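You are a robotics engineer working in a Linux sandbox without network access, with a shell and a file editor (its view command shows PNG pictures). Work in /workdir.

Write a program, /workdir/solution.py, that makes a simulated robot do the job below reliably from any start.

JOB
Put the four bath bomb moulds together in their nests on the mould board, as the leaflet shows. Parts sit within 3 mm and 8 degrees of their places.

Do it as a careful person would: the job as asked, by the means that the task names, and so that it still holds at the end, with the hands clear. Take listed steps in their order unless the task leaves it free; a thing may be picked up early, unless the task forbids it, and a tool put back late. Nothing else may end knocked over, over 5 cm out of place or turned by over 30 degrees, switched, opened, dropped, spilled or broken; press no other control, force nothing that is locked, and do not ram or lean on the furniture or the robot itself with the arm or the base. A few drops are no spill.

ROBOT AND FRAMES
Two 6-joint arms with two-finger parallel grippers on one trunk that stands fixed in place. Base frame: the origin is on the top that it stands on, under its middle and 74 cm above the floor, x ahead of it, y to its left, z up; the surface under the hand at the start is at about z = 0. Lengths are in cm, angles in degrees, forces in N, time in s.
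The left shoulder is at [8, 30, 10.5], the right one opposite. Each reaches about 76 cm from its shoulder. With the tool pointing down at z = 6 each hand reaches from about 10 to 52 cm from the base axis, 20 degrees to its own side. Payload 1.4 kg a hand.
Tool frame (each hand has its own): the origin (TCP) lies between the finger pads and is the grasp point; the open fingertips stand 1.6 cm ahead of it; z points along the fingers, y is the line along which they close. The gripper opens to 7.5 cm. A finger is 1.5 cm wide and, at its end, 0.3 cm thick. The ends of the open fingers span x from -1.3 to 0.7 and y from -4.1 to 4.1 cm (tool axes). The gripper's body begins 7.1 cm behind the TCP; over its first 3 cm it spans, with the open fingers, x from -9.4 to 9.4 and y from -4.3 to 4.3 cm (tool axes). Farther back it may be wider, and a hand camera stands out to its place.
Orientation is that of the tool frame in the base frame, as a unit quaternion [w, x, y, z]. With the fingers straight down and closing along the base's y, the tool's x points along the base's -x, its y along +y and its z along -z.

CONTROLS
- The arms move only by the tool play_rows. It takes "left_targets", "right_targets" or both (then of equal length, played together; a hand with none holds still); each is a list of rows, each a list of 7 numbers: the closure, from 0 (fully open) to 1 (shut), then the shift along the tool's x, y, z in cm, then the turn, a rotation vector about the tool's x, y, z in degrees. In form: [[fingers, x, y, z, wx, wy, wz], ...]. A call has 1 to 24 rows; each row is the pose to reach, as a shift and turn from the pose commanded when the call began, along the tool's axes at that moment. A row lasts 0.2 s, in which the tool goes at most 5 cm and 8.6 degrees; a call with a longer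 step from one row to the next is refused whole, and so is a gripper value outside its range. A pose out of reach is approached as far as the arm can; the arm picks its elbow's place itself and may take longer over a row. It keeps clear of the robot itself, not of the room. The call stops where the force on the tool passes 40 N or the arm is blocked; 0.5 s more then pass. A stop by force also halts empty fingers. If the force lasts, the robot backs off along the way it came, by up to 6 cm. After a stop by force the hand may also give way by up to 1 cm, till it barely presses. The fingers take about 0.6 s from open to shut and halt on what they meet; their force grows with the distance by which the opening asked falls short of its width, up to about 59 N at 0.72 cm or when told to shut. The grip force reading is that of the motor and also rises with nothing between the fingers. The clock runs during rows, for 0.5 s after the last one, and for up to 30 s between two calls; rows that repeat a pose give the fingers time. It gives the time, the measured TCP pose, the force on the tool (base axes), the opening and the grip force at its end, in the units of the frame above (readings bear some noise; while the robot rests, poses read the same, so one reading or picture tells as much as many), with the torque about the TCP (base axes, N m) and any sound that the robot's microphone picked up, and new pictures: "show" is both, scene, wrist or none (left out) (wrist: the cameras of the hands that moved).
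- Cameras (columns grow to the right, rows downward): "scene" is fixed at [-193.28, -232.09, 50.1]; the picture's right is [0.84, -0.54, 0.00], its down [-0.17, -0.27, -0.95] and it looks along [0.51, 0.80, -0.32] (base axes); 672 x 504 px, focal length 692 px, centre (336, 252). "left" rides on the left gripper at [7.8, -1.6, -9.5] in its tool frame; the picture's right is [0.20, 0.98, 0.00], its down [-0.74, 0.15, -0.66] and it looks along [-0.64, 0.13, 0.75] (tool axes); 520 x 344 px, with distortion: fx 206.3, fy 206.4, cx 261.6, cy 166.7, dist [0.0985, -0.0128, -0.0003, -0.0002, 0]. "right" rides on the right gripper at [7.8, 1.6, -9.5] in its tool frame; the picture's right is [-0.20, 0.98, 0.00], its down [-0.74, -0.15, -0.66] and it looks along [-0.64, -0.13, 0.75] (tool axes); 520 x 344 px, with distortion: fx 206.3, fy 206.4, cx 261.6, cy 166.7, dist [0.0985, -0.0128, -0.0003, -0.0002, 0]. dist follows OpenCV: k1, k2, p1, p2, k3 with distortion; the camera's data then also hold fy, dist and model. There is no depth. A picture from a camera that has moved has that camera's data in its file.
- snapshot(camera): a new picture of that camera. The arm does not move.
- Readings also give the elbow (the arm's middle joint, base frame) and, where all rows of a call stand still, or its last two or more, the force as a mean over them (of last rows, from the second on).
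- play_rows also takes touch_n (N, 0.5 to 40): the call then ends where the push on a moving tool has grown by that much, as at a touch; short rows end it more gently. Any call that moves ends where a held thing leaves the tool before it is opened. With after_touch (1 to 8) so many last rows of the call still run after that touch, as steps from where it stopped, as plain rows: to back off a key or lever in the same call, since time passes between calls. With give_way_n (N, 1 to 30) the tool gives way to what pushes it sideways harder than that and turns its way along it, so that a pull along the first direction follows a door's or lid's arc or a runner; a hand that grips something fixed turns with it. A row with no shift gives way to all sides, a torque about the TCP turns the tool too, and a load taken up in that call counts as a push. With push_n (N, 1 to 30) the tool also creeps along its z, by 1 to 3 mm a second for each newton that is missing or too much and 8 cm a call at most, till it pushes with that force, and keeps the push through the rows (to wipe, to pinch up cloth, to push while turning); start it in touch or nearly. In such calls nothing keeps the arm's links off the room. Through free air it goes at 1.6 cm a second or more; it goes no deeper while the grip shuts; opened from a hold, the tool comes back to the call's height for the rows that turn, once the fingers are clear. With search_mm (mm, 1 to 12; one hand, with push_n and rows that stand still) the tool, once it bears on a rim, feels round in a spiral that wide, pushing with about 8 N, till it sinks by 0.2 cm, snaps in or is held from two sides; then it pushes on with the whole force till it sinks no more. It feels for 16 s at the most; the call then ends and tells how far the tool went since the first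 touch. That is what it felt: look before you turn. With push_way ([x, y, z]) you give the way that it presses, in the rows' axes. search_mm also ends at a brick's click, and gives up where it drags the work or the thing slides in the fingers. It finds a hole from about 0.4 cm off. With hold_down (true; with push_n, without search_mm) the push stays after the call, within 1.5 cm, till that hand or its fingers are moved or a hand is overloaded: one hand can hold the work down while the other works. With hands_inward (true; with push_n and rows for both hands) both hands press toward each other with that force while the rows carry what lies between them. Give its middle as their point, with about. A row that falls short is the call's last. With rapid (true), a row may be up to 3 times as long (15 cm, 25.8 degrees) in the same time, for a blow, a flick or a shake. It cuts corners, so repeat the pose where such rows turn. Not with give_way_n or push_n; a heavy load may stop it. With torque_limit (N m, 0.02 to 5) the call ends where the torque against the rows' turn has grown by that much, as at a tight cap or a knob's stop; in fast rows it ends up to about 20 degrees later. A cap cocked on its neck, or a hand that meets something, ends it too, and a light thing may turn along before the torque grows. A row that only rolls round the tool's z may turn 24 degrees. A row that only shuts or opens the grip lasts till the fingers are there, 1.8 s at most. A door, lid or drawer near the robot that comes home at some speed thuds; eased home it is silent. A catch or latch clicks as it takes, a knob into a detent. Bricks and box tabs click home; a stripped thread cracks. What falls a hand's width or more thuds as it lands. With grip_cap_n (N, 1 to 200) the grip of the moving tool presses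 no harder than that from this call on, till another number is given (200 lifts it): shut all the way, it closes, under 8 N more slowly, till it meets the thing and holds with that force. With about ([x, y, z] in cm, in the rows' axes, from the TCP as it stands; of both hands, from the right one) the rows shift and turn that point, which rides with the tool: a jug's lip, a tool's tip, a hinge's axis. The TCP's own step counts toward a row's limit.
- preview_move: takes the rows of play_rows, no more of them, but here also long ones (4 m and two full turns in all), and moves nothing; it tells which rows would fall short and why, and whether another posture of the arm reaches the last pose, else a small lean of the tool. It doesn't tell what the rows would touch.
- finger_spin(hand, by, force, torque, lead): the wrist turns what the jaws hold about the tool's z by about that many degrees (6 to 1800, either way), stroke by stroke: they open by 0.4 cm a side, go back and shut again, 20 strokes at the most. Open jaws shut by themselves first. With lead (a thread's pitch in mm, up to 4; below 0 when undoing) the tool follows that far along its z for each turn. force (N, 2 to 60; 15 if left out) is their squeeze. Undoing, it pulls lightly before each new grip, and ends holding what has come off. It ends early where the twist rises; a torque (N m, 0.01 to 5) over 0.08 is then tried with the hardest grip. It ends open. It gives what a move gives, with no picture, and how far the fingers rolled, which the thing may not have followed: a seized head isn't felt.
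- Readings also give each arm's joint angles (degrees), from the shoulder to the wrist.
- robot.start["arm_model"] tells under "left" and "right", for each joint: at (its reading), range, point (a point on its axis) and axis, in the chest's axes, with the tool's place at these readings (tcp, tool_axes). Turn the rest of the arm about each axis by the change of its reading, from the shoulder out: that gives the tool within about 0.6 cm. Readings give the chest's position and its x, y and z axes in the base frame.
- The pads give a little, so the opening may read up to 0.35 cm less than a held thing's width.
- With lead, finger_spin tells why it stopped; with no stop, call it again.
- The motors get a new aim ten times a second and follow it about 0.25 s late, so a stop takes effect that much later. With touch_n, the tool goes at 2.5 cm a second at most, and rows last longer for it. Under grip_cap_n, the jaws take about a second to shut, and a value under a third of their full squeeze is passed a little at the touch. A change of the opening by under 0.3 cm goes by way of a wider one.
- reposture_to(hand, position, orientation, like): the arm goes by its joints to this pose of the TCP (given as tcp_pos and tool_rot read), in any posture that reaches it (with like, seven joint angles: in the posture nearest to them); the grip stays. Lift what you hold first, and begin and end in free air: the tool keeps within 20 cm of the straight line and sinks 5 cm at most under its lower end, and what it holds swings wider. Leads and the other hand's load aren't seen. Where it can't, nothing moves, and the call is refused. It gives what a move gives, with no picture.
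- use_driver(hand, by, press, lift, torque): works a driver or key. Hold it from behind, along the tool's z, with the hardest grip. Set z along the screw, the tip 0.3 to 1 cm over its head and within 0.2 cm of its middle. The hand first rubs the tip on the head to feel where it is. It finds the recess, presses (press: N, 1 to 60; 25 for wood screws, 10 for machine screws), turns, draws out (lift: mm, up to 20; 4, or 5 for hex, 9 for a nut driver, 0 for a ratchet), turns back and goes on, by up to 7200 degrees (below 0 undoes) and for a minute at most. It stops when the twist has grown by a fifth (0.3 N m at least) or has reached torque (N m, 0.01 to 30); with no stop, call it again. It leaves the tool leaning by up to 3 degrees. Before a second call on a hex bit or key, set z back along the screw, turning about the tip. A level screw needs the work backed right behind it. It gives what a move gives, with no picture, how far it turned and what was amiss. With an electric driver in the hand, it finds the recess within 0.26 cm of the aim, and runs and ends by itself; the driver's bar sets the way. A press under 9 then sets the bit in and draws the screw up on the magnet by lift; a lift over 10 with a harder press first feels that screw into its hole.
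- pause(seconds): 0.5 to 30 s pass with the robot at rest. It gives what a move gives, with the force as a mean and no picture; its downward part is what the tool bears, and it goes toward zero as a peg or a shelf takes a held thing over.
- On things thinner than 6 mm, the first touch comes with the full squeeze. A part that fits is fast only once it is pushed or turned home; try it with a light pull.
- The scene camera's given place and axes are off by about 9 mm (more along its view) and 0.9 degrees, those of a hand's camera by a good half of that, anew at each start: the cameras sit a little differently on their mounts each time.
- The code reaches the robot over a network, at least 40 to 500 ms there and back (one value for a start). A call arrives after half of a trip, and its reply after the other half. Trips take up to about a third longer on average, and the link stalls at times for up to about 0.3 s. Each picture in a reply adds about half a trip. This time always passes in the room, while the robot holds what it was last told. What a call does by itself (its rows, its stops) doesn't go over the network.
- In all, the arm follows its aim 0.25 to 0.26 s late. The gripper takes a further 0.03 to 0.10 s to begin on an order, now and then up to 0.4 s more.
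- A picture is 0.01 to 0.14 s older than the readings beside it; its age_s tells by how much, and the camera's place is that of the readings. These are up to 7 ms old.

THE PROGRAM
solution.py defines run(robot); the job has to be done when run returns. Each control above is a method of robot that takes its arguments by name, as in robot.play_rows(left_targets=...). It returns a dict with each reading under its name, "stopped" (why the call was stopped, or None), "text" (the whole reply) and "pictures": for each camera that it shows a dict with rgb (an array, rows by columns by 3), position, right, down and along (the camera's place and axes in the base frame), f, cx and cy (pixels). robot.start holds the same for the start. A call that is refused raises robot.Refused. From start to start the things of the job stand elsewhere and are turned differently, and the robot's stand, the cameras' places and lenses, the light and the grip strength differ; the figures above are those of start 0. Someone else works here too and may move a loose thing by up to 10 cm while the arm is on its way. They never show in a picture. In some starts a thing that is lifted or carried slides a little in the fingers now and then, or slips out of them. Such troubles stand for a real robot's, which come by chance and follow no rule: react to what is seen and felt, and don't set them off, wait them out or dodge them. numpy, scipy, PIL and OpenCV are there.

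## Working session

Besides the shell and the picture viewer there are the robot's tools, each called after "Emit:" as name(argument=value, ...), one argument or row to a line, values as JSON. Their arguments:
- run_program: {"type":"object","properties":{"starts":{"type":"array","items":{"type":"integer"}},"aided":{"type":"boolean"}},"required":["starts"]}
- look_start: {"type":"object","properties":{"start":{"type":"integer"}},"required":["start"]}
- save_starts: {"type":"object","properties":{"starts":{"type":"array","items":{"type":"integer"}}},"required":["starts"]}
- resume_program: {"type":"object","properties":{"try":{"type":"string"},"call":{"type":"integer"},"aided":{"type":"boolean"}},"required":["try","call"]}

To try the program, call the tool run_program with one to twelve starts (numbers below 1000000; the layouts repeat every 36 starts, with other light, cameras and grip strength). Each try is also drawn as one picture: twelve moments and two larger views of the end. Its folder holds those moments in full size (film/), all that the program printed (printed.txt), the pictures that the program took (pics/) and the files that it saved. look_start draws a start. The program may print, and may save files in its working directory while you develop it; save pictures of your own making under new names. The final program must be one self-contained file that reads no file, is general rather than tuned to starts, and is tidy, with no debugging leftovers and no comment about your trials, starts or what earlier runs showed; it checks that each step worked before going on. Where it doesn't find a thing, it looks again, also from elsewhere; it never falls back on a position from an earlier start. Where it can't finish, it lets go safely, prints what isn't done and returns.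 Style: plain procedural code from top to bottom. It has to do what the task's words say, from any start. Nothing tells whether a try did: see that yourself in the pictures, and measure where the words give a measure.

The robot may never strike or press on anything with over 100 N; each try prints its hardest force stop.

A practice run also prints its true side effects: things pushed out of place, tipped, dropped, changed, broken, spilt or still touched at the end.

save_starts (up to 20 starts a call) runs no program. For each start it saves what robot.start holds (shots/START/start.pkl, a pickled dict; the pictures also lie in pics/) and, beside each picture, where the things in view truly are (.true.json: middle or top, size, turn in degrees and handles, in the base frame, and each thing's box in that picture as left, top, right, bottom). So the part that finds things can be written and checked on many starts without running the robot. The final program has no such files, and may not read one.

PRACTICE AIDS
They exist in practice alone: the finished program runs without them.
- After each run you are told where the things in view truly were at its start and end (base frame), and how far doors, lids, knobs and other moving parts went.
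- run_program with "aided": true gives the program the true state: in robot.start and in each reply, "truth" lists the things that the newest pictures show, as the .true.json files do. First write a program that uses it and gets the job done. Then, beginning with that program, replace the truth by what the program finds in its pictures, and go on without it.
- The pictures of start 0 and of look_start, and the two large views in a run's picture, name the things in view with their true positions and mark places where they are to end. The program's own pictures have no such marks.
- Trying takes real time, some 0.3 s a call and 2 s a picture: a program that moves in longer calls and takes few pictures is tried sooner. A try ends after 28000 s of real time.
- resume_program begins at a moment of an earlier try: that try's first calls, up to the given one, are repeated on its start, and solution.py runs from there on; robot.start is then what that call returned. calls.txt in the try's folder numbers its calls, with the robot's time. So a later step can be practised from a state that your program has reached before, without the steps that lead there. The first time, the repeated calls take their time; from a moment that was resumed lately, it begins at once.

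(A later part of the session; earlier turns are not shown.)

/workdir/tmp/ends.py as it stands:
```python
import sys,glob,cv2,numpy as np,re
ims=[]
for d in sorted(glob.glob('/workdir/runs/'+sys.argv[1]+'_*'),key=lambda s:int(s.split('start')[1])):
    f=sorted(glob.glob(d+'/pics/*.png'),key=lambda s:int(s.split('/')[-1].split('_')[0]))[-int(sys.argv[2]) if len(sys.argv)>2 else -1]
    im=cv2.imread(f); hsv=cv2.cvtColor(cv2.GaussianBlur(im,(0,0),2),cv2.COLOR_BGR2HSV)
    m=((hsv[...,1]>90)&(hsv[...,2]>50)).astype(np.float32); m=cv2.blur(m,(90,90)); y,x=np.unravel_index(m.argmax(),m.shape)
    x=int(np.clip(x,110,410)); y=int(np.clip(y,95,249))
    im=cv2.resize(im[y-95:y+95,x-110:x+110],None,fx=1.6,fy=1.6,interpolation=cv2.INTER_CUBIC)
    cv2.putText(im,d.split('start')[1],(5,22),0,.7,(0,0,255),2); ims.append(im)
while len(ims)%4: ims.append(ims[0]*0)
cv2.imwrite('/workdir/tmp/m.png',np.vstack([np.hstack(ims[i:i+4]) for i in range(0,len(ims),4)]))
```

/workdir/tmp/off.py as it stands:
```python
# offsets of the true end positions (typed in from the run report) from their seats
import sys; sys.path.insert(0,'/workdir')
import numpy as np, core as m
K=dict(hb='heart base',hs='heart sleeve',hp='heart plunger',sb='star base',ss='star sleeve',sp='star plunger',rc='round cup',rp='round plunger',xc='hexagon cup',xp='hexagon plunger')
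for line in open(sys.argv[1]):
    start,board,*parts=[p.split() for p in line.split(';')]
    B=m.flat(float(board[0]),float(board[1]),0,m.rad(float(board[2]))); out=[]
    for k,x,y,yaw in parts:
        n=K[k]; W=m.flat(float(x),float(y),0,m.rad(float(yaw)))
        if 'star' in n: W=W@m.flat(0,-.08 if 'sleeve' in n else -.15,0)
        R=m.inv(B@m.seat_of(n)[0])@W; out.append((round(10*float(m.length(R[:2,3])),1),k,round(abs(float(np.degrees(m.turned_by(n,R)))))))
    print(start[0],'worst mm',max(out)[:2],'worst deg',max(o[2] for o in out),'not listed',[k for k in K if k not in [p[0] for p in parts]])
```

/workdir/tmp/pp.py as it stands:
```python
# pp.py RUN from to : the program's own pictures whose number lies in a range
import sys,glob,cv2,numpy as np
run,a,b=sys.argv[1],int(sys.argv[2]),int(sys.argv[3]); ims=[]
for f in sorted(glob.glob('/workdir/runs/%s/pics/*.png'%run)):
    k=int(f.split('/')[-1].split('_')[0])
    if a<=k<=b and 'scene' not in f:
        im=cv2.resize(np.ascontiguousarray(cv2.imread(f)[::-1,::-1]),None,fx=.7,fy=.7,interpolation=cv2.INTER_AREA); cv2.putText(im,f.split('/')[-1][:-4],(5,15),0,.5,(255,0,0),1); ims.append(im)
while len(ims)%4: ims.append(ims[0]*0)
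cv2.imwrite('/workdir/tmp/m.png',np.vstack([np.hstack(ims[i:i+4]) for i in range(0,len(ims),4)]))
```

View /workdir/tmp/m.png

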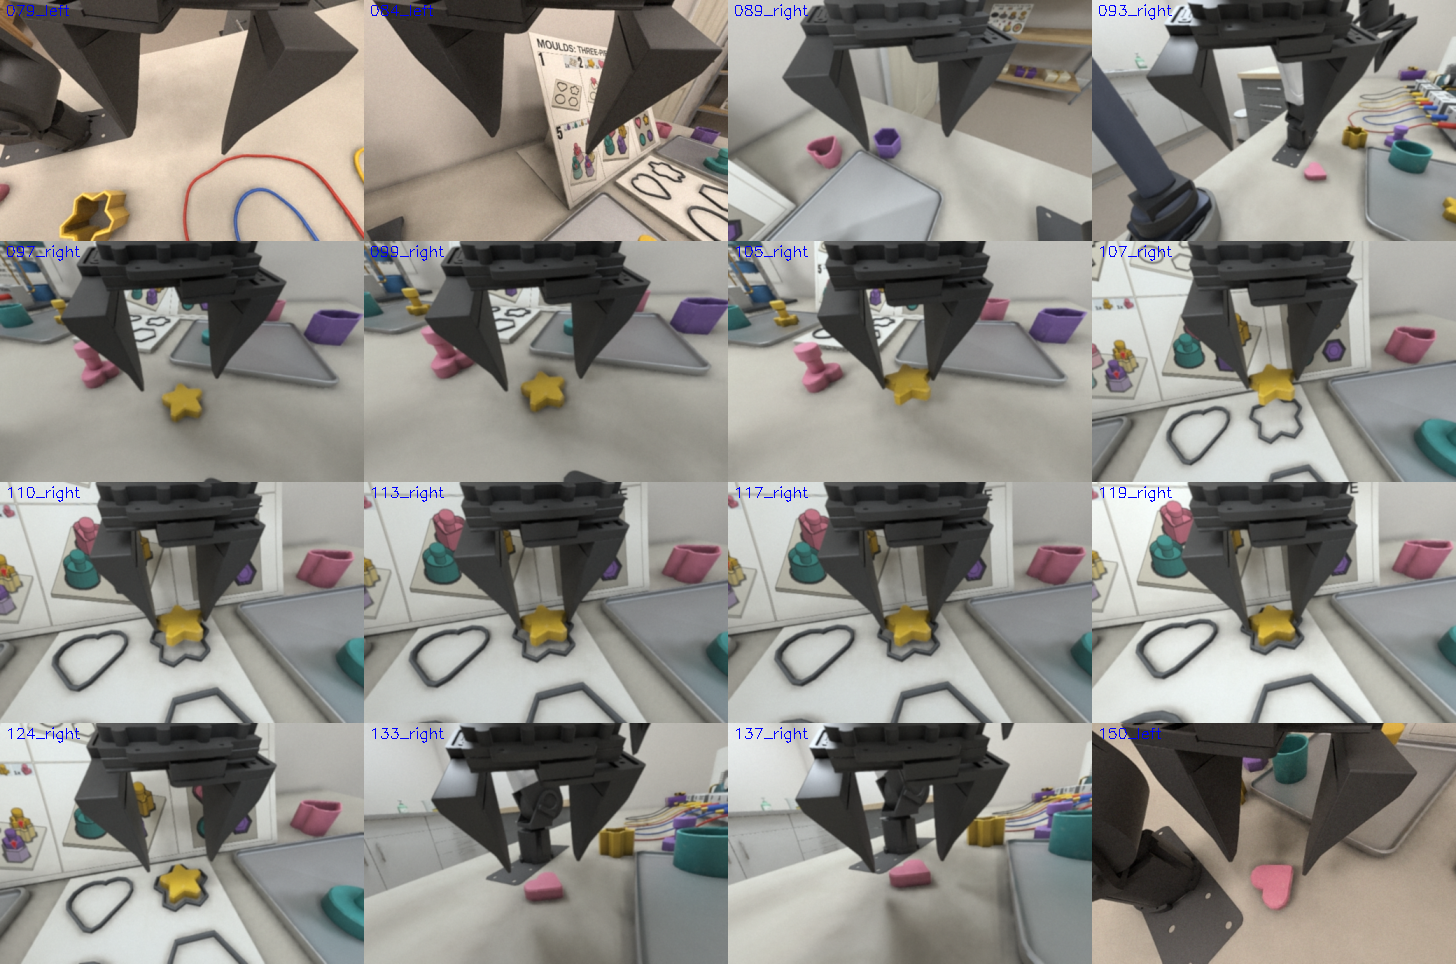

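```bash
cd /workdir; python3 tmp/pp.py 042_start254 150 205
```

```text
(no output)
```

View /workdir/tmp/m.png

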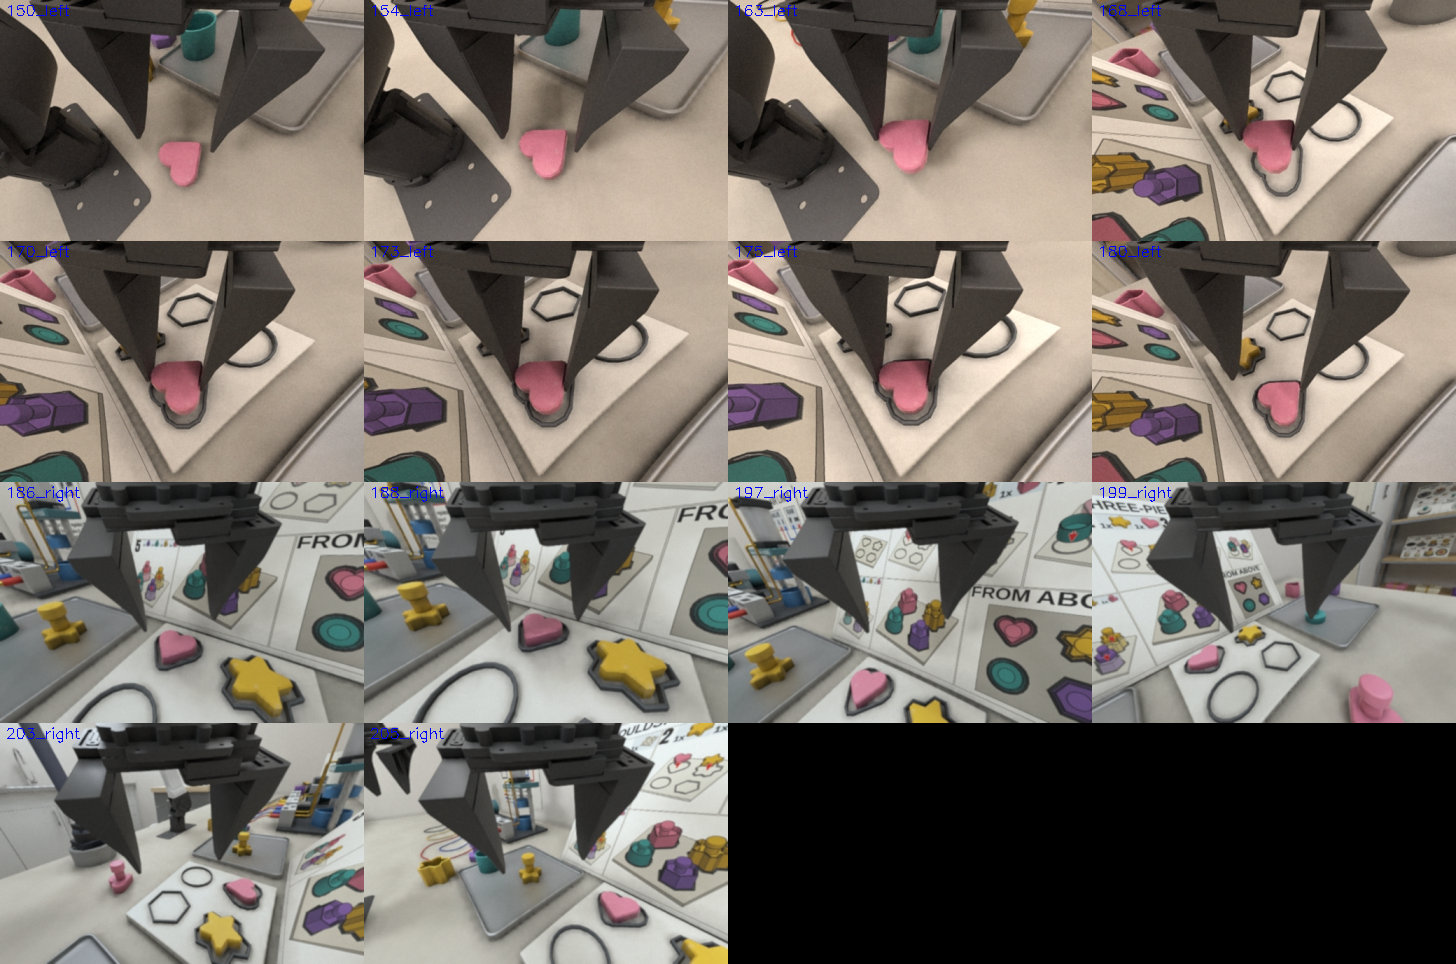

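Emit:
run_program(
  starts=[264,265,266,267,268,269,270,271,272,273,274,275],
  aided=false,
)

```text
start 264: the program ran to its end; ended at 687 s after 374 calls; force stops 0; side effects: none; picture: runs/043_start264/film.png
truly, at the start (base frame, cm): mould board middle [33.4, 1.0, 0.9], turned -90.0 degrees; heart mould sleeve middle [48.6, -33.3, 2.2], turned -88.0 degrees; heart mould plunger middle [36.7, -14.9, 3.1], turned 52.0 degrees; star mould base middle [28.3, -23.8, 1.1], turned 137.0 degrees; star mould sleeve middle [28.8, 40.8, 2.2], turned 140.0 degrees; star mould plunger middle [17.0, -2.2, 2.7], turned 154.0 degrees; round mould cup middle [17.2, 31.1, 2.2], turned 35.0 degrees; round mould plunger middle [20.5, -41.1, 2.7], turned -87.0 degrees; hexagon mould cup middle [11.9, -13.8, 2.2], turned -68.0 degrees; sleeve pan middle [32.4, 24.5, 0.6], turned -90.0 degrees; plunger pan middle [32.4, -22.5, 0.6], turned -90.0 degrees; red hose plug middle [37.2, 46.0, 4.5], turned -90.0 degrees; blue hose plug middle [37.2, 51.5, 4.5], turned -90.0 degrees; mould leaflet middle [52.9, 1.0, 13.3], turned -90.0 degrees; red air hose middle [24.1, 55.0, 1.1]; bath bomb press middle [47.1, 68.0, 14.4], turned -90.0 degrees
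truly, at the end (base frame, cm): mould board middle [33.4, 1.0, 0.9], turned -90.0 degrees; heart mould base middle [37.6, 5.4, 1.9], turned -90.0 degrees; heart mould sleeve middle [37.6, 5.4, 3.4], turned -89.0 degrees; heart mould plunger middle [37.6, 5.3, 5.3], turned -89.0 degrees; star mould sleeve middle [37.6, -3.2, 3.4], turned 53.0 degrees; round mould cup middle [29.4, 5.3, 3.4], turned -25.0 degrees; hexagon mould cup middle [29.4, -3.3, 3.4], turned -150.0 degrees; red air hose middle [24.1, 55.0, 1.1]; yellow air hose middle [26.4, 72.5, 1.4]; sleeve pan middle [32.4, 24.5, 0.6], turned -90.0 degrees; plunger pan middle [32.4, -22.5, 0.6], turned -90.0 degrees; bath bomb press middle [47.1, 68.0, 14.4], turned -90.0 degrees
heart plunger: this grasp does not reach the nest of the heart plunger
All four moulds are put together.

start 265: the program ran to its end; ended at 752 s after 351 calls; force stops 0; side effects: none; picture: runs/043_start265/film.png
truly, at the start (base frame, cm): mould board middle [33.4, 11.0, 0.9], turned -90.0 degrees; heart mould base middle [15.5, 32.3, 0.7], turned -168.0 degrees; heart mould sleeve middle [14.9, -16.7, 2.2], turned -83.0 degrees; heart mould plunger middle [17.9, 3.6, 2.7], turned -84.0 degrees; star mould base middle [37.1, -13.6, 1.1], turned -161.0 degrees; star mould plunger middle [39.5, 29.9, 3.1], turned 0.0 degrees; round mould cup middle [50.2, 37.4, 2.2], turned -138.0 degrees; hexagon mould cup middle [53.2, -15.9, 2.2], turned -17.0 degrees; sleeve pan middle [32.4, 34.5, 0.6], turned -90.0 degrees; plunger pan middle [32.4, -12.5, 0.6], turned -90.0 degrees; mould leaflet middle [52.9, 11.0, 13.3], turned -90.0 degrees; divider pan middle [33.4, -14.0, -11.3], turned -90.0 degrees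; red air hose middle [24.1, 65.0, 1.1]
truly, at the end (base frame, cm): mould board middle [33.4, 11.0, 0.9], turned -90.0 degrees; heart mould sleeve middle [37.6, 15.2, 3.4], turned -90.0 degrees; heart mould plunger middle [37.7, 15.2, 5.3], turned -90.0 degrees; star mould sleeve middle [37.8, 6.8, 3.4], turned -18.0 degrees; star mould plunger middle [37.9, 6.8, 5.3], turned -18.0 degrees; round mould cup middle [29.3, 15.2, 3.4], turned 161.0 degrees; round mould plunger middle [29.4, 15.2, 5.3], turned 107.0 degrees; hexagon mould cup middle [29.4, 6.6, 3.4], turned -30.0 degrees; hexagon mould plunger middle [29.4, 6.6, 5.3], turned 90.0 degrees; red air hose middle [24.1, 65.0, 1.1]; sleeve pan middle [32.4, 34.5, 0.6], turned -90.0 degrees; yellow air hose middle [26.4, 82.5, 1.4]; plunger pan middle [32.4, -12.5, 0.6], turned -90.0 degrees; bath bomb press middle [47.1, 78.0, 14.4], turned -90.0 degrees
All four moulds are put together.

start 266: the program ran to its end; ended at 688 s after 346 calls; force stops 0; side effects: none; picture: runs/043_start266/film.png
truly, at the start (base frame, cm): mould board middle [18.4, -8.7, 0.9], turned -84.0 degrees; heart mould base middle [31.3, 9.3, 1.1], turned 58.0 degrees; heart mould sleeve middle [35.2, -8.0, 2.2], turned -63.0 degrees; heart mould plunger middle [20.0, -27.4, 2.7], turned 111.0 degrees; star mould base middle [34.7, -26.5, 1.1], turned -161.0 degrees; star mould sleeve middle [16.2, 6.9, 2.2], turned 21.0 degrees; star mould plunger middle [50.4, 19.2, 2.7], turned -174.0 degrees; round mould cup middle [38.0, 21.3, 2.6], turned -90.0 degrees; round mould plunger middle [34.5, -36.2, 3.1], turned -44.0 degrees; hexagon mould cup middle [40.1, -50.2, 2.2], turned 67.0 degrees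; plunger pan middle [32.4, -32.5, 0.6], turned -90.0 degrees; sleeve pan middle [32.4, 14.5, 0.6], turned -90.0 degrees; red hose plug middle [37.2, 36.0, 4.5], turned -90.0 degrees; blue hose plug middle [37.2, 41.5, 4.5], turned -90.0 degrees; mould leaflet middle [52.9, -9.0, 13.3], turned -90.0 degrees; blue air hose middle [27.6, 45.5, 1.5]
truly, at the end (base frame, cm): mould board middle [18.4, -8.7, 0.9], turned -84.0 degrees; heart mould base middle [22.1, -4.0, 1.9], turned -84.0 degrees; heart mould sleeve middle [22.1, -4.0, 3.4], turned -83.0 degrees; heart mould plunger middle [22.1, -4.0, 5.3], turned -83.0 degrees; star mould sleeve middle [23.2, -12.5, 3.4], turned -12.0 degrees; star mould plunger middle [23.1, -12.7, 5.3], turned 133.0 degrees; hexagon mould cup middle [14.9, -13.4, 3.4], turned 157.0 degrees; hexagon mould plunger middle [15.0, -13.4, 5.3], turned -23.0 degrees; red air hose middle [24.1, 45.0, 1.1]; blue air hose middle [27.6, 45.5, 1.5]; plunger pan middle [32.4, -32.5, 0.6], turned -90.0 degrees; bath bomb press middle [47.1, 58.0, 14.4], turned -90.0 degrees; sleeve pan middle [32.4, 14.5, 0.6], turned -90.0 degrees
All four moulds are put together.

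start 267: the program ran to its end; ended at 1008 s after 579 calls; force stops 0; side effects: none; picture: runs/043_start267/film.png
truly, at the start (base frame, cm): mould board middle [32.1, -7.3, 0.9], turned -93.0 degrees; heart mould base middle [31.0, 11.2, 1.1], turned -80.0 degrees; heart mould sleeve middle [18.4, -43.4, 2.2], turned -178.0 degrees; heart mould plunger middle [25.1, -28.8, 3.1], turned 80.0 degrees; star mould base middle [27.7, -50.0, 0.7], turned 51.0 degrees; star mould sleeve middle [17.7, -3.2, 2.2], turned 10.0 degrees; star mould plunger middle [49.3, 17.7, 2.7], turned 135.0 degrees; round mould cup middle [16.8, 10.7, 2.2], turned 64.0 degrees; round mould plunger middle [15.8, -25.3, 2.7], turned 162.0 degrees; hexagon mould cup middle [50.4, -40.7, 2.2], turned -27.0 degrees; hexagon mould plunger middle [14.9, 20.0, 2.7], turned 129.0 degrees; sleeve pan middle [32.4, 14.5, 0.6], turned -90.0 degrees; red hose plug middle [37.2, 36.0, 4.5], turned -90.0 degrees; blue hose plug middle [37.2, 41.5, 4.5], turned -90.0 degrees; blue air hose middle [27.6, 45.5, 1.5]; blue hose plug middle [37.2, 49.5, 4.5], turned -90.0 degrees
truly, at the end (base frame, cm): mould board middle [32.1, -7.3, 0.9], turned -93.0 degrees; heart mould base middle [36.5, -3.2, 1.9], turned -92.0 degrees; heart mould sleeve middle [36.5, -3.2, 3.4], turned -93.0 degrees; heart mould plunger middle [36.5, -3.2, 5.3], turned -93.0 degrees; star mould sleeve middle [36.3, -11.7, 3.4], turned -21.0 degrees; star mould plunger middle [36.2, -11.9, 5.3], turned 123.0 degrees; round mould cup middle [28.4, -2.8, 3.4], turned 33.0 degrees; hexagon mould cup middle [27.9, -11.4, 3.4], turned 28.0 degrees; hexagon mould plunger middle [27.9, -11.5, 5.3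], turned 89.0 degrees; red air hose middle [24.1, 45.0, 1.1]; blue air hose middle [27.6, 45.5, 1.5]; plunger pan middle [32.4, -32.5, 0.6], turned -90.0 degrees; bath bomb press middle [47.1, 58.0, 14.4], turned -90.0 degrees; sleeve pan middle [32.4, 14.5, 0.6], turned -90.0 degrees
round plunger: the round plunger does not go in
round plunger: the round plunger does not go in
All four moulds are put together.

start 268: the program ran to its end; ended at 652 s after 318 calls; force stops 0; side effects: none; picture: runs/043_start268/film.png
truly, at the start (base frame, cm): mould board middle [28.1, -30.0, 0.9], turned -86.0 degrees; heart mould sleeve middle [26.5, -45.6, 2.6], turned 135.0 degrees; heart mould plunger middle [41.3, -67.9, 2.7], turned -48.0 degrees; star mould base middle [14.1, -47.6, 0.7], turned -30.0 degrees; star mould sleeve middle [24.6, 11.0, 2.2], turned 158.0 degrees; round mould cup middle [48.9, 4.9, 2.2], turned 165.0 degrees; round mould plunger middle [50.9, -55.7, 2.7], turned -95.0 degrees; hexagon mould cup middle [36.7, -55.3, 2.6], turned 21.0 degrees; hexagon mould plunger middle [37.7, -5.4, 3.1], turned 3.0 degrees; blue hose plug middle [37.2, 29.5, 4.5], turned -90.0 degrees; red hose plug middle [37.2, 34.0, 4.5], turned -90.0 degrees; blue air hose middle [27.6, 25.5, 1.5]; blue hose plug middle [37.2, 21.5, 4.5], turned -90.0 degrees; yellow hose plug middle [37.2, 38.5, 4.5], turned -90.0 degrees; red air hose middle [24.1, 25.0, 1.1]; red hose plug middle [37.2, 16.0, 4.5], turned -90.0 degrees
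truly, at the end (base frame, cm): mould board middle [28.1, -30.0, 0.9], turned -86.0 degrees; heart mould sleeve middle [32.1, -25.4, 3.4], turned -88.0 degrees; heart mould plunger middle [32.1, -25.3, 5.3], turned -88.0 degrees; star mould sleeve middle [32.5, -34.1, 3.4], turned 130.0 degrees; round mould cup middle [23.9, -26.0, 3.4], turned 112.0 degrees; round mould plunger middle [24.0, -26.0, 5.3], turned -121.0 degrees; hexagon mould cup middle [24.4, -34.5, 3.4], turned 93.0 degrees; plunger pan middle [32.4, -52.5, 0.6], turned -90.0 degrees; bath bomb press middle [47.1, 38.0, 14.4], turned -90.0 degrees; mould leaflet middle [53.4, -28.2, 13.3], turned -90.0 degrees
hexagon cup: the right arm stopped: stopped in row 21 (right hand): the held thing left the tool; the commanded pose is now the measured one
All four moulds are put together.

start 269: the program ran to its end; ended at 596 s after 336 calls; force stops 0; side effects: none; picture: runs/043_start269/film.png
truly, at the start (base frame, cm): mould board middle [32.7, -19.3, 0.9], turned -88.0 degrees; heart mould base middle [51.5, 8.0, 0.7], turned -64.0 degrees; heart mould sleeve middle [30.6, -49.9, 2.6], turned -98.0 degrees; star mould base middle [15.5, -59.2, 0.7], turned 107.0 degrees; star mould plunger middle [15.4, -9.4, 2.7], turned 22.0 degrees; round mould cup middle [27.8, -2.8, 2.6], turned -26.0 degrees; round mould plunger middle [17.2, -38.3, 2.7], turned 146.0 degrees; hexagon mould cup middle [42.8, -58.7, 2.2], turned -130.0 degrees; hexagon mould plunger middle [30.0, 20.4, 2.7], turned -137.0 degrees; blue hose plug middle [37.2, 31.5, 4.5], turned -90.0 degrees; red hose plug middle [37.2, 26.0, 4.5], turned -90.0 degrees; blue air hose middle [27.6, 35.5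, 1.5]; blue hose plug middle [37.2, 39.5, 4.5], turned -90.0 degrees; red air hose middle [24.1, 35.0, 1.1]; red hose plug middle [37.2, 44.0, 4.5], turned -90.0 degrees; yellow hose plug middle [37.2, 48.5, 4.5], turned -90.0 degrees
truly, at the end (base frame, cm): mould board middle [32.7, -19.3, 0.9], turned -88.0 degrees; heart mould base middle [36.7, -14.8, 1.9], turned -87.0 degrees; heart mould sleeve middle [36.7, -14.8, 3.4], turned -87.0 degrees; heart mould plunger middle [36.7, -14.8, 5.3], turned -88.0 degrees; star mould base middle [37.1, -23.5, 1.9], turned -160.0 degrees; star mould sleeve middle [37.1, -23.5, 3.4], turned -160.0 degrees; hexagon mould cup middle [28.9, -23.7, 3.4], turned -88.0 degrees; plunger pan middle [32.4, -42.5, 0.6], turned -90.0 degrees; bath bomb press middle [47.1, 48.0, 14.4], turned -90.0 degrees
All four moulds are put together.

start 270: the program ran to its end; ended at 785 s after 409 calls; force stops 0; side effects: none; picture: runs/043_start270/film.png
truly, at the start (base frame, cm): mould board middle [32.9, -0.6, 0.9], turned -93.0 degrees; heart mould base middle [19.7, 38.8, 0.7], turned 56.0 degrees; heart mould sleeve middle [46.9, -32.4, 2.2], turned 58.0 degrees; heart mould plunger middle [16.9, 1.2, 2.7], turned -141.0 degrees; star mould base middle [26.2, -19.4, 1.1], turned 26.0 degrees; star mould sleeve middle [38.3, 31.0, 2.6], turned 105.0 degrees; round mould cup middle [49.2, 30.6, 2.2], turned 38.0 degrees; round mould plunger middle [12.9, -13.0, 2.7], turned 104.0 degrees; hexagon mould cup middle [26.8, -38.8, 2.2], turned -90.0 degrees; hexagon mould plunger middle [28.6, 23.6, 3.1], turned -95.0 degrees; sleeve pan middle [32.4, 24.5, 0.6], turned -90.0 degrees; plunger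 pan middle [32.4, -22.5, 0.6], turned -90.0 degrees; red hose plug middle [37.2, 46.0, 4.5], turned -90.0 degrees; blue hose plug middle [37.2, 51.5, 4.5], turned -90.0 degrees; mould leaflet middle [53.4, 1.8, 13.3], turned -90.0 degrees; red air hose middle [24.1, 55.0, 1.1]
truly, at the end (base frame, cm): mould board middle [32.9, -0.7, 0.9], turned -93.0 degrees; heart mould sleeve middle [37.3, 3.4, 3.4], turned -93.0 degrees; heart mould plunger middle [37.3, 3.4, 5.3], turned -93.0 degrees; star mould sleeve middle [36.8, -5.1, 3.4], turned 51.0 degrees; star mould plunger middle [36.8, -5.1, 5.3], turned 51.0 degrees; round mould cup middle [29.2, 3.7, 3.4], turned 6.0 degrees; round mould plunger middle [29.2, 3.7, 5.3], turned 132.0 degrees; hexagon mould cup middle [28.7, -4.8, 3.4], turned -94.0 degrees; hexagon mould plunger middle [28.6, -4.8, 5.3], turned -154.0 degrees; red air hose middle [24.1, 55.0, 1.1]; yellow air hose middle [26.4, 72.5, 1.4]; sleeve pan middle [32.4, 24.5, 0.6], turned -90.0 degrees; plunger pan middle [32.4, -22.5, 0.6], turned -90.0 degrees; bath bomb press middle [47.1, 68.0, 14.4], turned -90.0 degrees
hexagon cup: the right arm stopped: stopped in row 7 (right hand): the held thing left the tool; the commanded pose is now the measured one
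All four moulds are put together.

start 271: the program ran to its end; ended at 617 s after 346 calls; force stops 0; side effects: none; picture: runs/043_start271/film.png
truly, at the start (base frame, cm): mould board middle [19.5, 6.0, 0.9], turned 169.0 degrees; heart mould base middle [51.3, 35.2, 0.7], turned -62.0 degrees; heart mould sleeve middle [24.6, -35.3, 2.2], turned 78.0 degrees; star mould sleeve middle [36.1, 33.4, 2.6], turned 145.0 degrees; star mould plunger middle [28.2, 46.9, 2.7], turned 1.0 degrees; round mould cup middle [38.4, 22.2, 2.6], turned -67.0 degrees; round mould plunger middle [27.8, -15.8, 3.1], turned -78.0 degrees; hexagon mould cup middle [11.1, -11.4, 2.2], turned -33.0 degrees; hexagon mould plunger middle [38.0, 12.2, 2.7], turned 14.0 degrees; sleeve pan middle [32.4, 29.5, 0.6], turned -90.0 degrees; plunger pan middle [32.4, -17.5, 0.6], turned -90.0 degrees; red hose plug middle [37.2, 51.0, 4.5], turned -90.0 degrees; mould leaflet middle [52.9, 6.0, 13.3], turned -90.0 degrees; bath bomb press middle [47.1, 73.0, 14.4], turned -90.0 degrees
truly, at the end (base frame, cm): mould board middle [19.5, 6.0, 0.9], turned 169.0 degrees; heart mould sleeve middle [22.9, 1.1, 3.4], turned 170.0 degrees; heart mould plunger middle [22.9, 1.1, 5.3], turned 170.0 degrees; star mould sleeve middle [14.3, 2.6, 3.4], turned 97.0 degrees; star mould plunger middle [14.6, 2.6, 5.3], turned -119.0 degrees; round mould cup middle [24.4, 9.1, 3.4], turned -107.0 degrees; round mould plunger middle [24.4, 9.1, 5.3], turned -57.0 degrees; hexagon mould cup middle [16.1, 10.7, 3.4], turned -11.0 degrees; hexagon mould plunger middle [16.1, 10.7, 5.3], turned -71.0 degrees; sleeve pan middle [32.4, 29.5, 0.6], turned -90.0 degrees; plunger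 pan middle [32.4, -17.5, 0.6], turned -90.0 degrees; bath bomb press middle [47.1, 73.0, 14.4], turned -90.0 degrees
star base: lost sight of the star base
star base: the right arm would come too near the robot's body
All four moulds are put together.

start 272: the program ran to its end; ended at 605 s after 342 calls; force stops 0; side effects: none; picture: runs/043_start272/film.png
truly, at the start (base frame, cm): mould board middle [33.4, -19.0, 0.9], turned -90.0 degrees; heart mould sleeve middle [17.8, -51.1, 2.2], turned 127.0 degrees; heart mould plunger middle [16.3, -25.8, 2.7], turned 5.0 degrees; star mould base middle [34.0, -63.4, 0.7], turned -167.0 degrees; star mould sleeve middle [22.7, 19.4, 2.2], turned -117.0 degrees; star mould plunger middle [33.0, 17.9, 2.7], turned -34.0 degrees; round mould cup middle [14.6, -2.8, 2.2], turned 107.0 degrees; round mould plunger middle [45.2, -55.0, 2.7], turned 4.0 degrees; hexagon mould cup middle [29.1, -44.0, 2.6], turned 120.0 degrees; hexagon mould plunger middle [48.3, 9.1, 2.7], turned -160.0 degrees; blue hose plug middle [37.2, 31.5, 4.5], turned -90.0 degrees; red hose plug middle [37.2, 26.0, 4.5], turned -90.0 degrees; blue air hose middle [27.6, 35.5, 1.5]; red air hose middle [24.1, 35.0, 1.1]; blue hose plug middle [37.2, 39.5, 4.5], turned -90.0 degrees; mould leaflet middle [52.9, -19.0, 13.3], turned -90.0 degrees
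truly, at the end (base frame, cm): mould board middle [33.4, -19.0, 0.9], turned -90.0 degrees; heart mould base middle [37.6, -14.7, 1.9], turned -90.0 degrees; heart mould sleeve middle [37.5, -14.7, 3.4], turned -90.0 degrees; heart mould plunger middle [37.5, -14.7, 5.3], turned -90.0 degrees; star mould sleeve middle [37.8, -23.4, 3.4], turned -162.0 degrees; round mould cup middle [29.3, -14.7, 3.4], turned 77.0 degrees; round mould plunger middle [29.3, -14.7, 5.3], turned 65.0 degrees; hexagon mould cup middle [29.4, -23.4, 3.4], turned -149.0 degrees; hexagon mould plunger middle [29.4, -23.3, 5.3], turned 151.0 degrees; red air hose middle [24.1, 35.0, 1.1]; plunger pan middle [32.4, -42.5, 0.6], turned -90.0 degrees; bath bomb press middle [47.1, 48.0, 14.4], turned -90.0 degrees
All four moulds are put together.

start 273: the program ran to its end; ended at 722 s after 346 calls; force stops 0; side effects: none; picture: runs/043_start273/film.png
truly, at the start (base frame, cm): mould board middle [33.4, -19.0, 0.9], turned -90.0 degrees; heart mould base middle [12.3, -1.6, 0.7], turned -29.0 degrees; heart mould sleeve middle [11.7, -52.3, 2.2], turned 159.0 degrees; star mould base middle [37.2, -61.9, 0.7], turned -138.0 degrees; star mould sleeve middle [27.6, 19.6, 2.2], turned -115.0 degrees; star mould plunger middle [30.7, 10.1, 3.1], turned 138.0 degrees; round mould plunger middle [19.7, -39.5, 2.7], turned 170.0 degrees; hexagon mould cup middle [38.0, -49.3, 2.6], turned -75.0 degrees; hexagon mould plunger middle [25.1, 1.7, 3.1], turned -94.0 degrees; blue hose plug middle [37.2, 31.5, 4.5], turned -90.0 degrees; red hose plug middle [37.2, 26.0, 4.5], turned -90.0 degrees; blue air hose middle [27.6, 35.5, 1.5]; blue hose plug middle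 [37.2, 39.5, 4.5], turned -90.0 degrees; red air hose middle [24.1, 35.0, 1.1]; red hose plug middle [37.2, 44.0, 4.5], turned -90.0 degrees; yellow hose plug middle [37.2, 48.5, 4.5], turned -90.0 degrees
truly, at the end (base frame, cm): mould board middle [33.4, -19.0, 0.9], turned -90.0 degrees; heart mould sleeve middle [37.6, -14.8, 3.4], turned -90.0 degrees; heart mould plunger middle [37.7, -14.8, 5.3], turned -90.0 degrees; star mould base middle [37.9, -23.3, 1.9], turned -90.0 degrees; star mould sleeve middle [37.7, -23.4, 3.4], turned -162.0 degrees; star mould plunger middle [37.6, -23.3, 5.3], turned 54.0 degrees; round mould cup middle [29.4, -14.7, 3.4], turned 44.0 degrees; round mould plunger middle [29.4, -14.8, 5.3], turned -69.0 degrees; hexagon mould cup middle [29.4, -23.2, 3.4], turned -29.0 degrees; hexagon mould plunger middle [29.4, -23.3, 5.3], turned -149.0 degrees; red air hose middle [24.1, 35.0, 1.1]; plunger pan middle [32.4, -42.5, 0.6], turned -90.0 degrees; bath bomb press middle [47.1, 48.0, 14.4], turned -90.0 degrees; divider pan middle [33.4, -44.0, -11.3], turned -90.0 degrees
hexagon cup: lost sight of the hexagon cup
All four moulds are put together.

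start 274: the program ran to its end; ended at 701 s after 405 calls; force stops 0; side effects: none; picture: runs/043_start274/film.png
truly, at the start (base frame, cm): mould board middle [33.4, -19.0, 0.9], turned -90.0 degrees; heart mould sleeve middle [18.9, -36.6, 2.2], turned -6.0 degrees; heart mould plunger middle [54.3, -45.4, 2.7], turned 97.0 degrees; star mould base middle [33.6, -36.4, 1.1], turned 101.0 degrees; star mould sleeve middle [10.2, -5.1, 2.2], turned 53.0 degrees; star mould plunger middle [36.2, 3.6, 3.1], turned -82.0 degrees; round mould cup middle [51.3, 9.3, 2.2], turned 78.0 degrees; hexagon mould cup middle [13.4, -51.3, 2.2], turned -24.0 degrees; hexagon mould plunger middle [26.3, 6.9, 3.1], turned -129.0 degrees; blue hose plug middle [37.2, 31.5, 4.5], turned -90.0 degrees; red hose plug middle [37.2, 26.0, 4.5], turned -90.0 degrees; blue air hose middle [27.6, 35.5, 1.5]; blue hose plug middle [37.2, 39.5, 4.5], turned -90.0 degrees; red air hose middle [24.1, 35.0, 1.1]; mould leaflet middle [52.9, -19.0, 13.3], turned -90.0 degrees; red hose plug middle [37.2, 44.0, 4.5], turned -90.0 degrees
truly, at the end (base frame, cm): mould board middle [33.4, -19.0, 0.9], turned -90.0 degrees; heart mould sleeve middle [37.6, -14.8, 3.4], turned -89.0 degrees; star mould sleeve middle [37.9, -23.3, 3.4], turned -90.0 degrees; star mould plunger middle [37.9, -23.3, 5.3], turned -90.0 degrees; round mould cup middle [29.4, -14.7, 3.4], turned 47.0 degrees; hexagon mould cup middle [29.5, -23.4, 3.4], turned 90.0 degrees; plunger pan middle [32.4, -42.5, 0.6], turned -90.0 degrees; bath bomb press middle [47.1, 48.0, 14.4], turned -90.0 degrees; divider pan middle [33.4, -44.0, -11.3], turned -90.0 degrees; sampler box middle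 [25.4, -19.0, -9.7], turned -90.0 degrees; mould leaflet middle [52.9, -19.0, 13.3], turned -90.0 degrees
star base: the right arm stopped: stopped in row 7 (right hand): the held thing left the tool; the commanded pose is now the measured one
All four moulds are put together.

start 275: the program ran to its end; ended at 666 s after 380 calls; force stops 0; side effects: none; picture: runs/043_start275/film.png
truly, at the start (base frame, cm): mould board middle [33.4, 11.0, 0.9], turned -90.0 degrees; heart mould base middle [33.8, 28.6, 1.1], turned -23.0 degrees; heart mould sleeve middle [26.0, -28.7, 2.2], turned -45.0 degrees; heart mould plunger middle [26.7, -12.3, 3.1], turned -20.0 degrees; star mould base middle [17.3, -21.6, 0.7], turned 139.0 degrees; star mould sleeve middle [50.6, 43.5, 2.2], turned -114.0 degrees; star mould plunger middle [18.5, 44.7, 2.7], turned 110.0 degrees; round mould cup middle [38.0, 41.3, 2.6], turned -90.0 degrees; round mould plunger middle [15.7, 9.6, 2.7], turned 31.0 degrees; hexagon mould cup middle [35.2, -19.8, 2.6], turned -173.0 degrees; sleeve pan middle [32.4, 34.5, 0.6], turned -90.0 degrees; mould leaflet middle [52.9, 11.0, 13.3], turned -90.0 degrees; plunger pan middle [32.4, -12.5, 0.6], turned -90.0 degrees; red hose plug middle [37.2, 56.0, 4.5], turned -90.0 degrees; blue hose plug middle [37.2, 61.5, 4.5], turned -90.0 degrees; blue air hose middle [27.6, 65.5, 1.5]
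truly, at the end (base frame, cm): mould board middle [33.4, 11.0, 0.9], turned -90.0 degrees; heart mould sleeve middle [37.6, 15.3, 3.4], turned -91.0 degrees; heart mould plunger middle [37.6, 15.3, 5.3], turned -91.0 degrees; star mould sleeve middle [37.8, 6.7, 3.4], turned -89.0 degrees; star mould plunger middle [37.7, 6.9, 5.3], turned -17.0 degrees; round mould cup middle [29.4, 15.3, 3.4], turned -124.0 degrees; round mould plunger middle [29.4, 15.3, 5.3], turned 28.0 degrees; hexagon mould cup middle [29.4, 6.8, 3.4], turned -150.0 degrees; hexagon mould plunger middle [29.4, 6.8, 5.3], turned -30.0 degrees; red hose plug middle [37.2, 56.0, 4.5], turned -90.0 degrees; red air hose middle [24.1, 65.0, 1.1]; blue air hose middle [27.6, 65.5, 1.5]; blue hose plug middle [37.2, 61.5, 4.5], turned -90.0 degrees; sleeve pan middle [32.4, 34.5, 0.6], turned -90.0 degrees; blue hose plug middle [37.2, 69.5, 4.5], turned -90.0 degrees; red hose plug middle [37.2, 74.0, 4.5], turned -90.0 degrees
heart sleeve: this grasp does not reach the nest of the heart sleeve
All four moulds are put together.
```

```bash
cd /workdir; export OMP_NUM_THREADS=1 OPENBLAS_NUM_THREADS=1; cat > tmp/e043.txt <<'EOF'
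264;33.4 1 -90;hb 37.6 5.4 -90;hs 37.6 5.4 -89;hp 37.6 5.3 -89;ss 37.6 -3.2 53;rc 29.4 5.3 -25;xc 29.4 -3.3 -150
265;33.4 11 -90;hs 37.6 15.2 -90;hp 37.7 15.2 -90;ss 37.8 6.8 -18;sp 37.9 6.8 -18;rc 29.3 15.2 161;rp 29.4 15.2 107;xc 29.4 6.6 -30;xp 29.4 6.6 90
266;18.4 -8.7 -84;hb 22.1 -4 -84;hs 22.1 -4 -83;hp 22.1 -4 -83;ss 23.2 -12.5 -12;sp 23.1 -12.7 133;xc 14.9 -13.4 157;xp 15 -13.4 -23
267;32.1 -7.3 -93;hb 36.5 -3.2 -92;hs 36.5 -3.2 -93;hp 36.5 -3.2 -93;ss 36.3 -11.7 -21;sp 36.2 -11.9 123;rc 28.4 -2.8 33;xc 27.9 -11.4 28;xp 27.9 -11.5 89
268;28.1 -30 -86;hs 32.1 -25.4 -88;hp 32.1 -25.3 -88;ss 32.5 -34.1 130;rc 23.9 -26 112;rp 24 -26 -121;xc 24.4 -34.5 93
269;32.7 -19.3 -88;hb 36.7 -14.8 -87;hs 36.7 -14.8 -87;hp 36.7 -14.8 -88;sb 37.1 -23.5 -160;ss 37.1 -23.5 -160;xc 28.9 -23.7 -88
270;32.9 -0.7 -93;hs 37.3 3.4 -93;hp 37.3 3.4 -93;ss 36.8 -5.1 51;sp 36.8 -5.1 51;rc 29.2 3.7 6;rp 29.2 3.7 132;xc 28.7 -4.8 -94;xp 28.6 -4.8 -154
271;19.5 6 169;hs 22.9 1.1 170;hp 22.9 1.1 170;ss 14.3 2.6 97;sp 14.6 2.6 -119;rc 24.4 9.1 -107;rp 24.4 9.1 -57;xc 16.1 10.7 -11;xp 16.1 10.7 -71
272;33.4 -19 -90;hb 37.6 -14.7 -90;hs 37.5 -14.7 -90;hp 37.5 -14.7 -90;ss 37.8 -23.4 -162;rc 29.3 -14.7 77;rp 29.3 -14.7 65;xc 29.4 -23.4 -149;xp 29.4 -23.3 151
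273;33.4 -19 -90;hs 37.6 -14.8 -90;hp 37.7 -14.8 -90;sb 37.9 -23.3 -90;ss 37.7 -23.4 -162;sp 37.6 -23.3 54;rc 29.4 -14.7 44;rp 29.4 -14.8 -69;xc 29.4 -23.2 -29;xp 29.4 -23.3 -149
274;33.4 -19 -90;hs 37.6 -14.8 -89;ss 37.9 -23.3 -90;sp 37.9 -23.3 -90;rc 29.4 -14.7 47;xc 29.5 -23.4 90
275;33.4 11 -90;hs 37.6 15.3 -91;hp 37.6 15.3 -91;ss 37.8 6.7 -89;sp 37.7 6.9 -17;rc 29.4 15.3 -124;rp 29.4 15.3 28;xc 29.4 6.8 -150;xp 29.4 6.8 -30
EOF
python3 tmp/off.py tmp/e043.txt; python3 tmp/ends.py 043
```

```text
264 worst mm (0.9, 'hs') worst deg 1 not listed ['sb', 'sp', 'rp', 'xp']
265 worst mm (1.6, 'sp') worst deg 0 not listed ['hb', 'sb']
266 worst mm (1.4, 'xp') worst deg 1 not listed ['sb', 'rc', 'rp']
267 worst mm (1.6, 'sp') worst deg 2 not listed ['sb', 'rp']
268 worst mm (2.3, 'rp') worst deg 2 not listed ['hb', 'sb', 'sp', 'xp']
269 worst mm (1.4, 'sb') worst deg 1 not listed ['sp', 'rc', 'rp', 'xp']
270 worst mm (1.6, 'rp') worst deg 1 not listed ['hb', 'sb']
271 worst mm (1.1, 'rp') worst deg 1 not listed ['hb', 'sb']
272 worst mm (1.3, 'hs') worst deg 1 not listed ['sb', 'sp']
273 worst mm (1.3, 'hp') worst deg 1 not listed ['hb']
274 worst mm (1.4, 'xc') worst deg 1 not listed ['hb', 'hp', 'sb', 'rp', 'xp']
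275 worst mm (1.2, 'xp') worst deg 1 not listed ['hb', 'sb']
```

View /workdir/tmp/m.png

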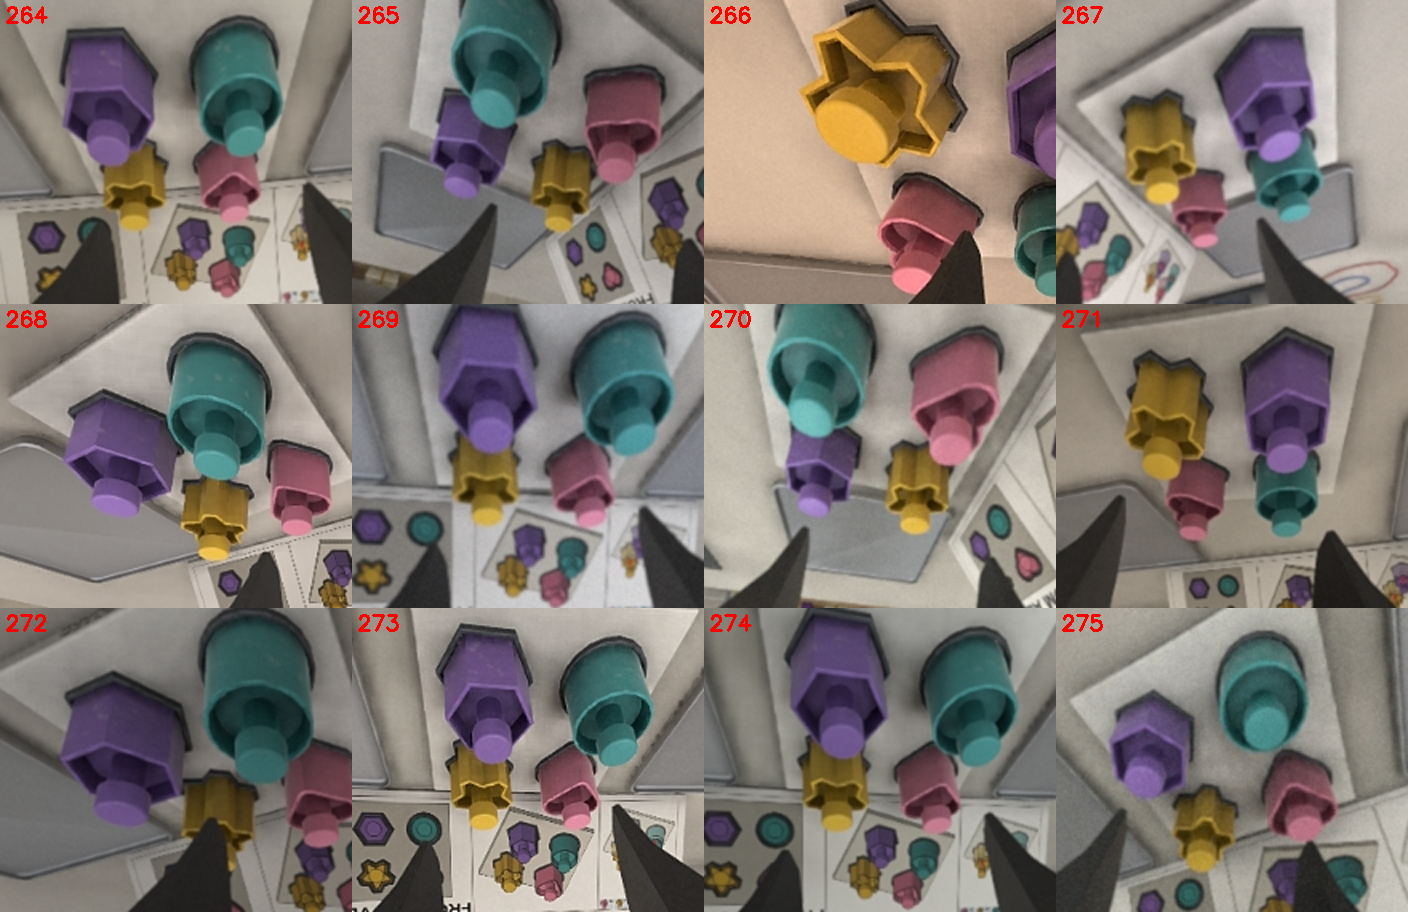

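```bash
cd /workdir; python3 - <<'EOF'
import glob,cv2,numpy as np
ims=[]
for r in ('043_start266','043_start272'):
    for f in sorted(glob.glob('runs/%s/pics/*.png'%r),key=lambda s:int(s.split('/')[-1].split('_')[0]))[-3:]:
        im=np.ascontiguousarray(cv2.imread(f)[::-1,::-1]); cv2.putText(im,r[-3:]+' '+f.split('/')[-1][:-4],(5,15),0,.5,(255,0,0),1); ims.append(im)
cv2.imwrite('tmp/m2.png',np.vstack([np.hstack(ims[:3]),np.hstack(ims[3:])]))
EOF
ls runs/043_start267/pics | grep png | tr '\n' ' ' | cut -c700-; python3 tmp/pp.py 043_start267 340 450
```

```text
8_right.png 192_right.png 196_right.png 198_right.png 203_right.png 206_right.png 208_right.png 215_right.png 217_right.png 219_right.png 221_right.png 223_right.png 228_right.png 231_right.png 234_right.png 241_right.png 243_right.png 245_right.png 249_right.png 252_right.png 256_right.png 262_left.png 266_left.png 273_left.png 276_left.png 278_left.png 283_left.png 288_left.png 292_left.png 299_right.png 302_right.png 309_right.png 312_right.png 314_right.png 318_right.png 322_right.png 325_right.png 331_right.png 336_right.png 342_right.png 346_right.png 352_right.png 357_right.png 361_right.png 367_right.png 371_right.png 375_right.png 382_right.png 386_right.png 390_right.png 397_right.png 400_right.png 404_right.png 408_right.png 411_right.png 417_right.png 420_right.png 425_right.png 431_right.png 437_right.png 441_right.png 445_right.png 452_right.png 458_right.png 462_right.png 466_right.png 472_right.png 482_right.png 484_right.png 489_right.png 492_right.png 495_right.png 499_right.png 501_right.png 506_right.png 510_right.png 517_left.png 519_left.png 524_left.png 526_left.png 528_left.png 532_left.png 536_left.png 539_left.png 545_left.png 549_left.png 554_right.png 556_right.png 562_right.png 565_right.png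 568_right.png 572_right.png 576_right.png 581_right.png 585_right.png 588_right.png 590_right.png 592_right.png 594_right.png 597_right.png 599_right.png 601_right.png 604_right.png 606_right.png 612_right.png 614_right.png 616_right.png 618_right.png 623_right.png 628_right.png 631_right.png 
```

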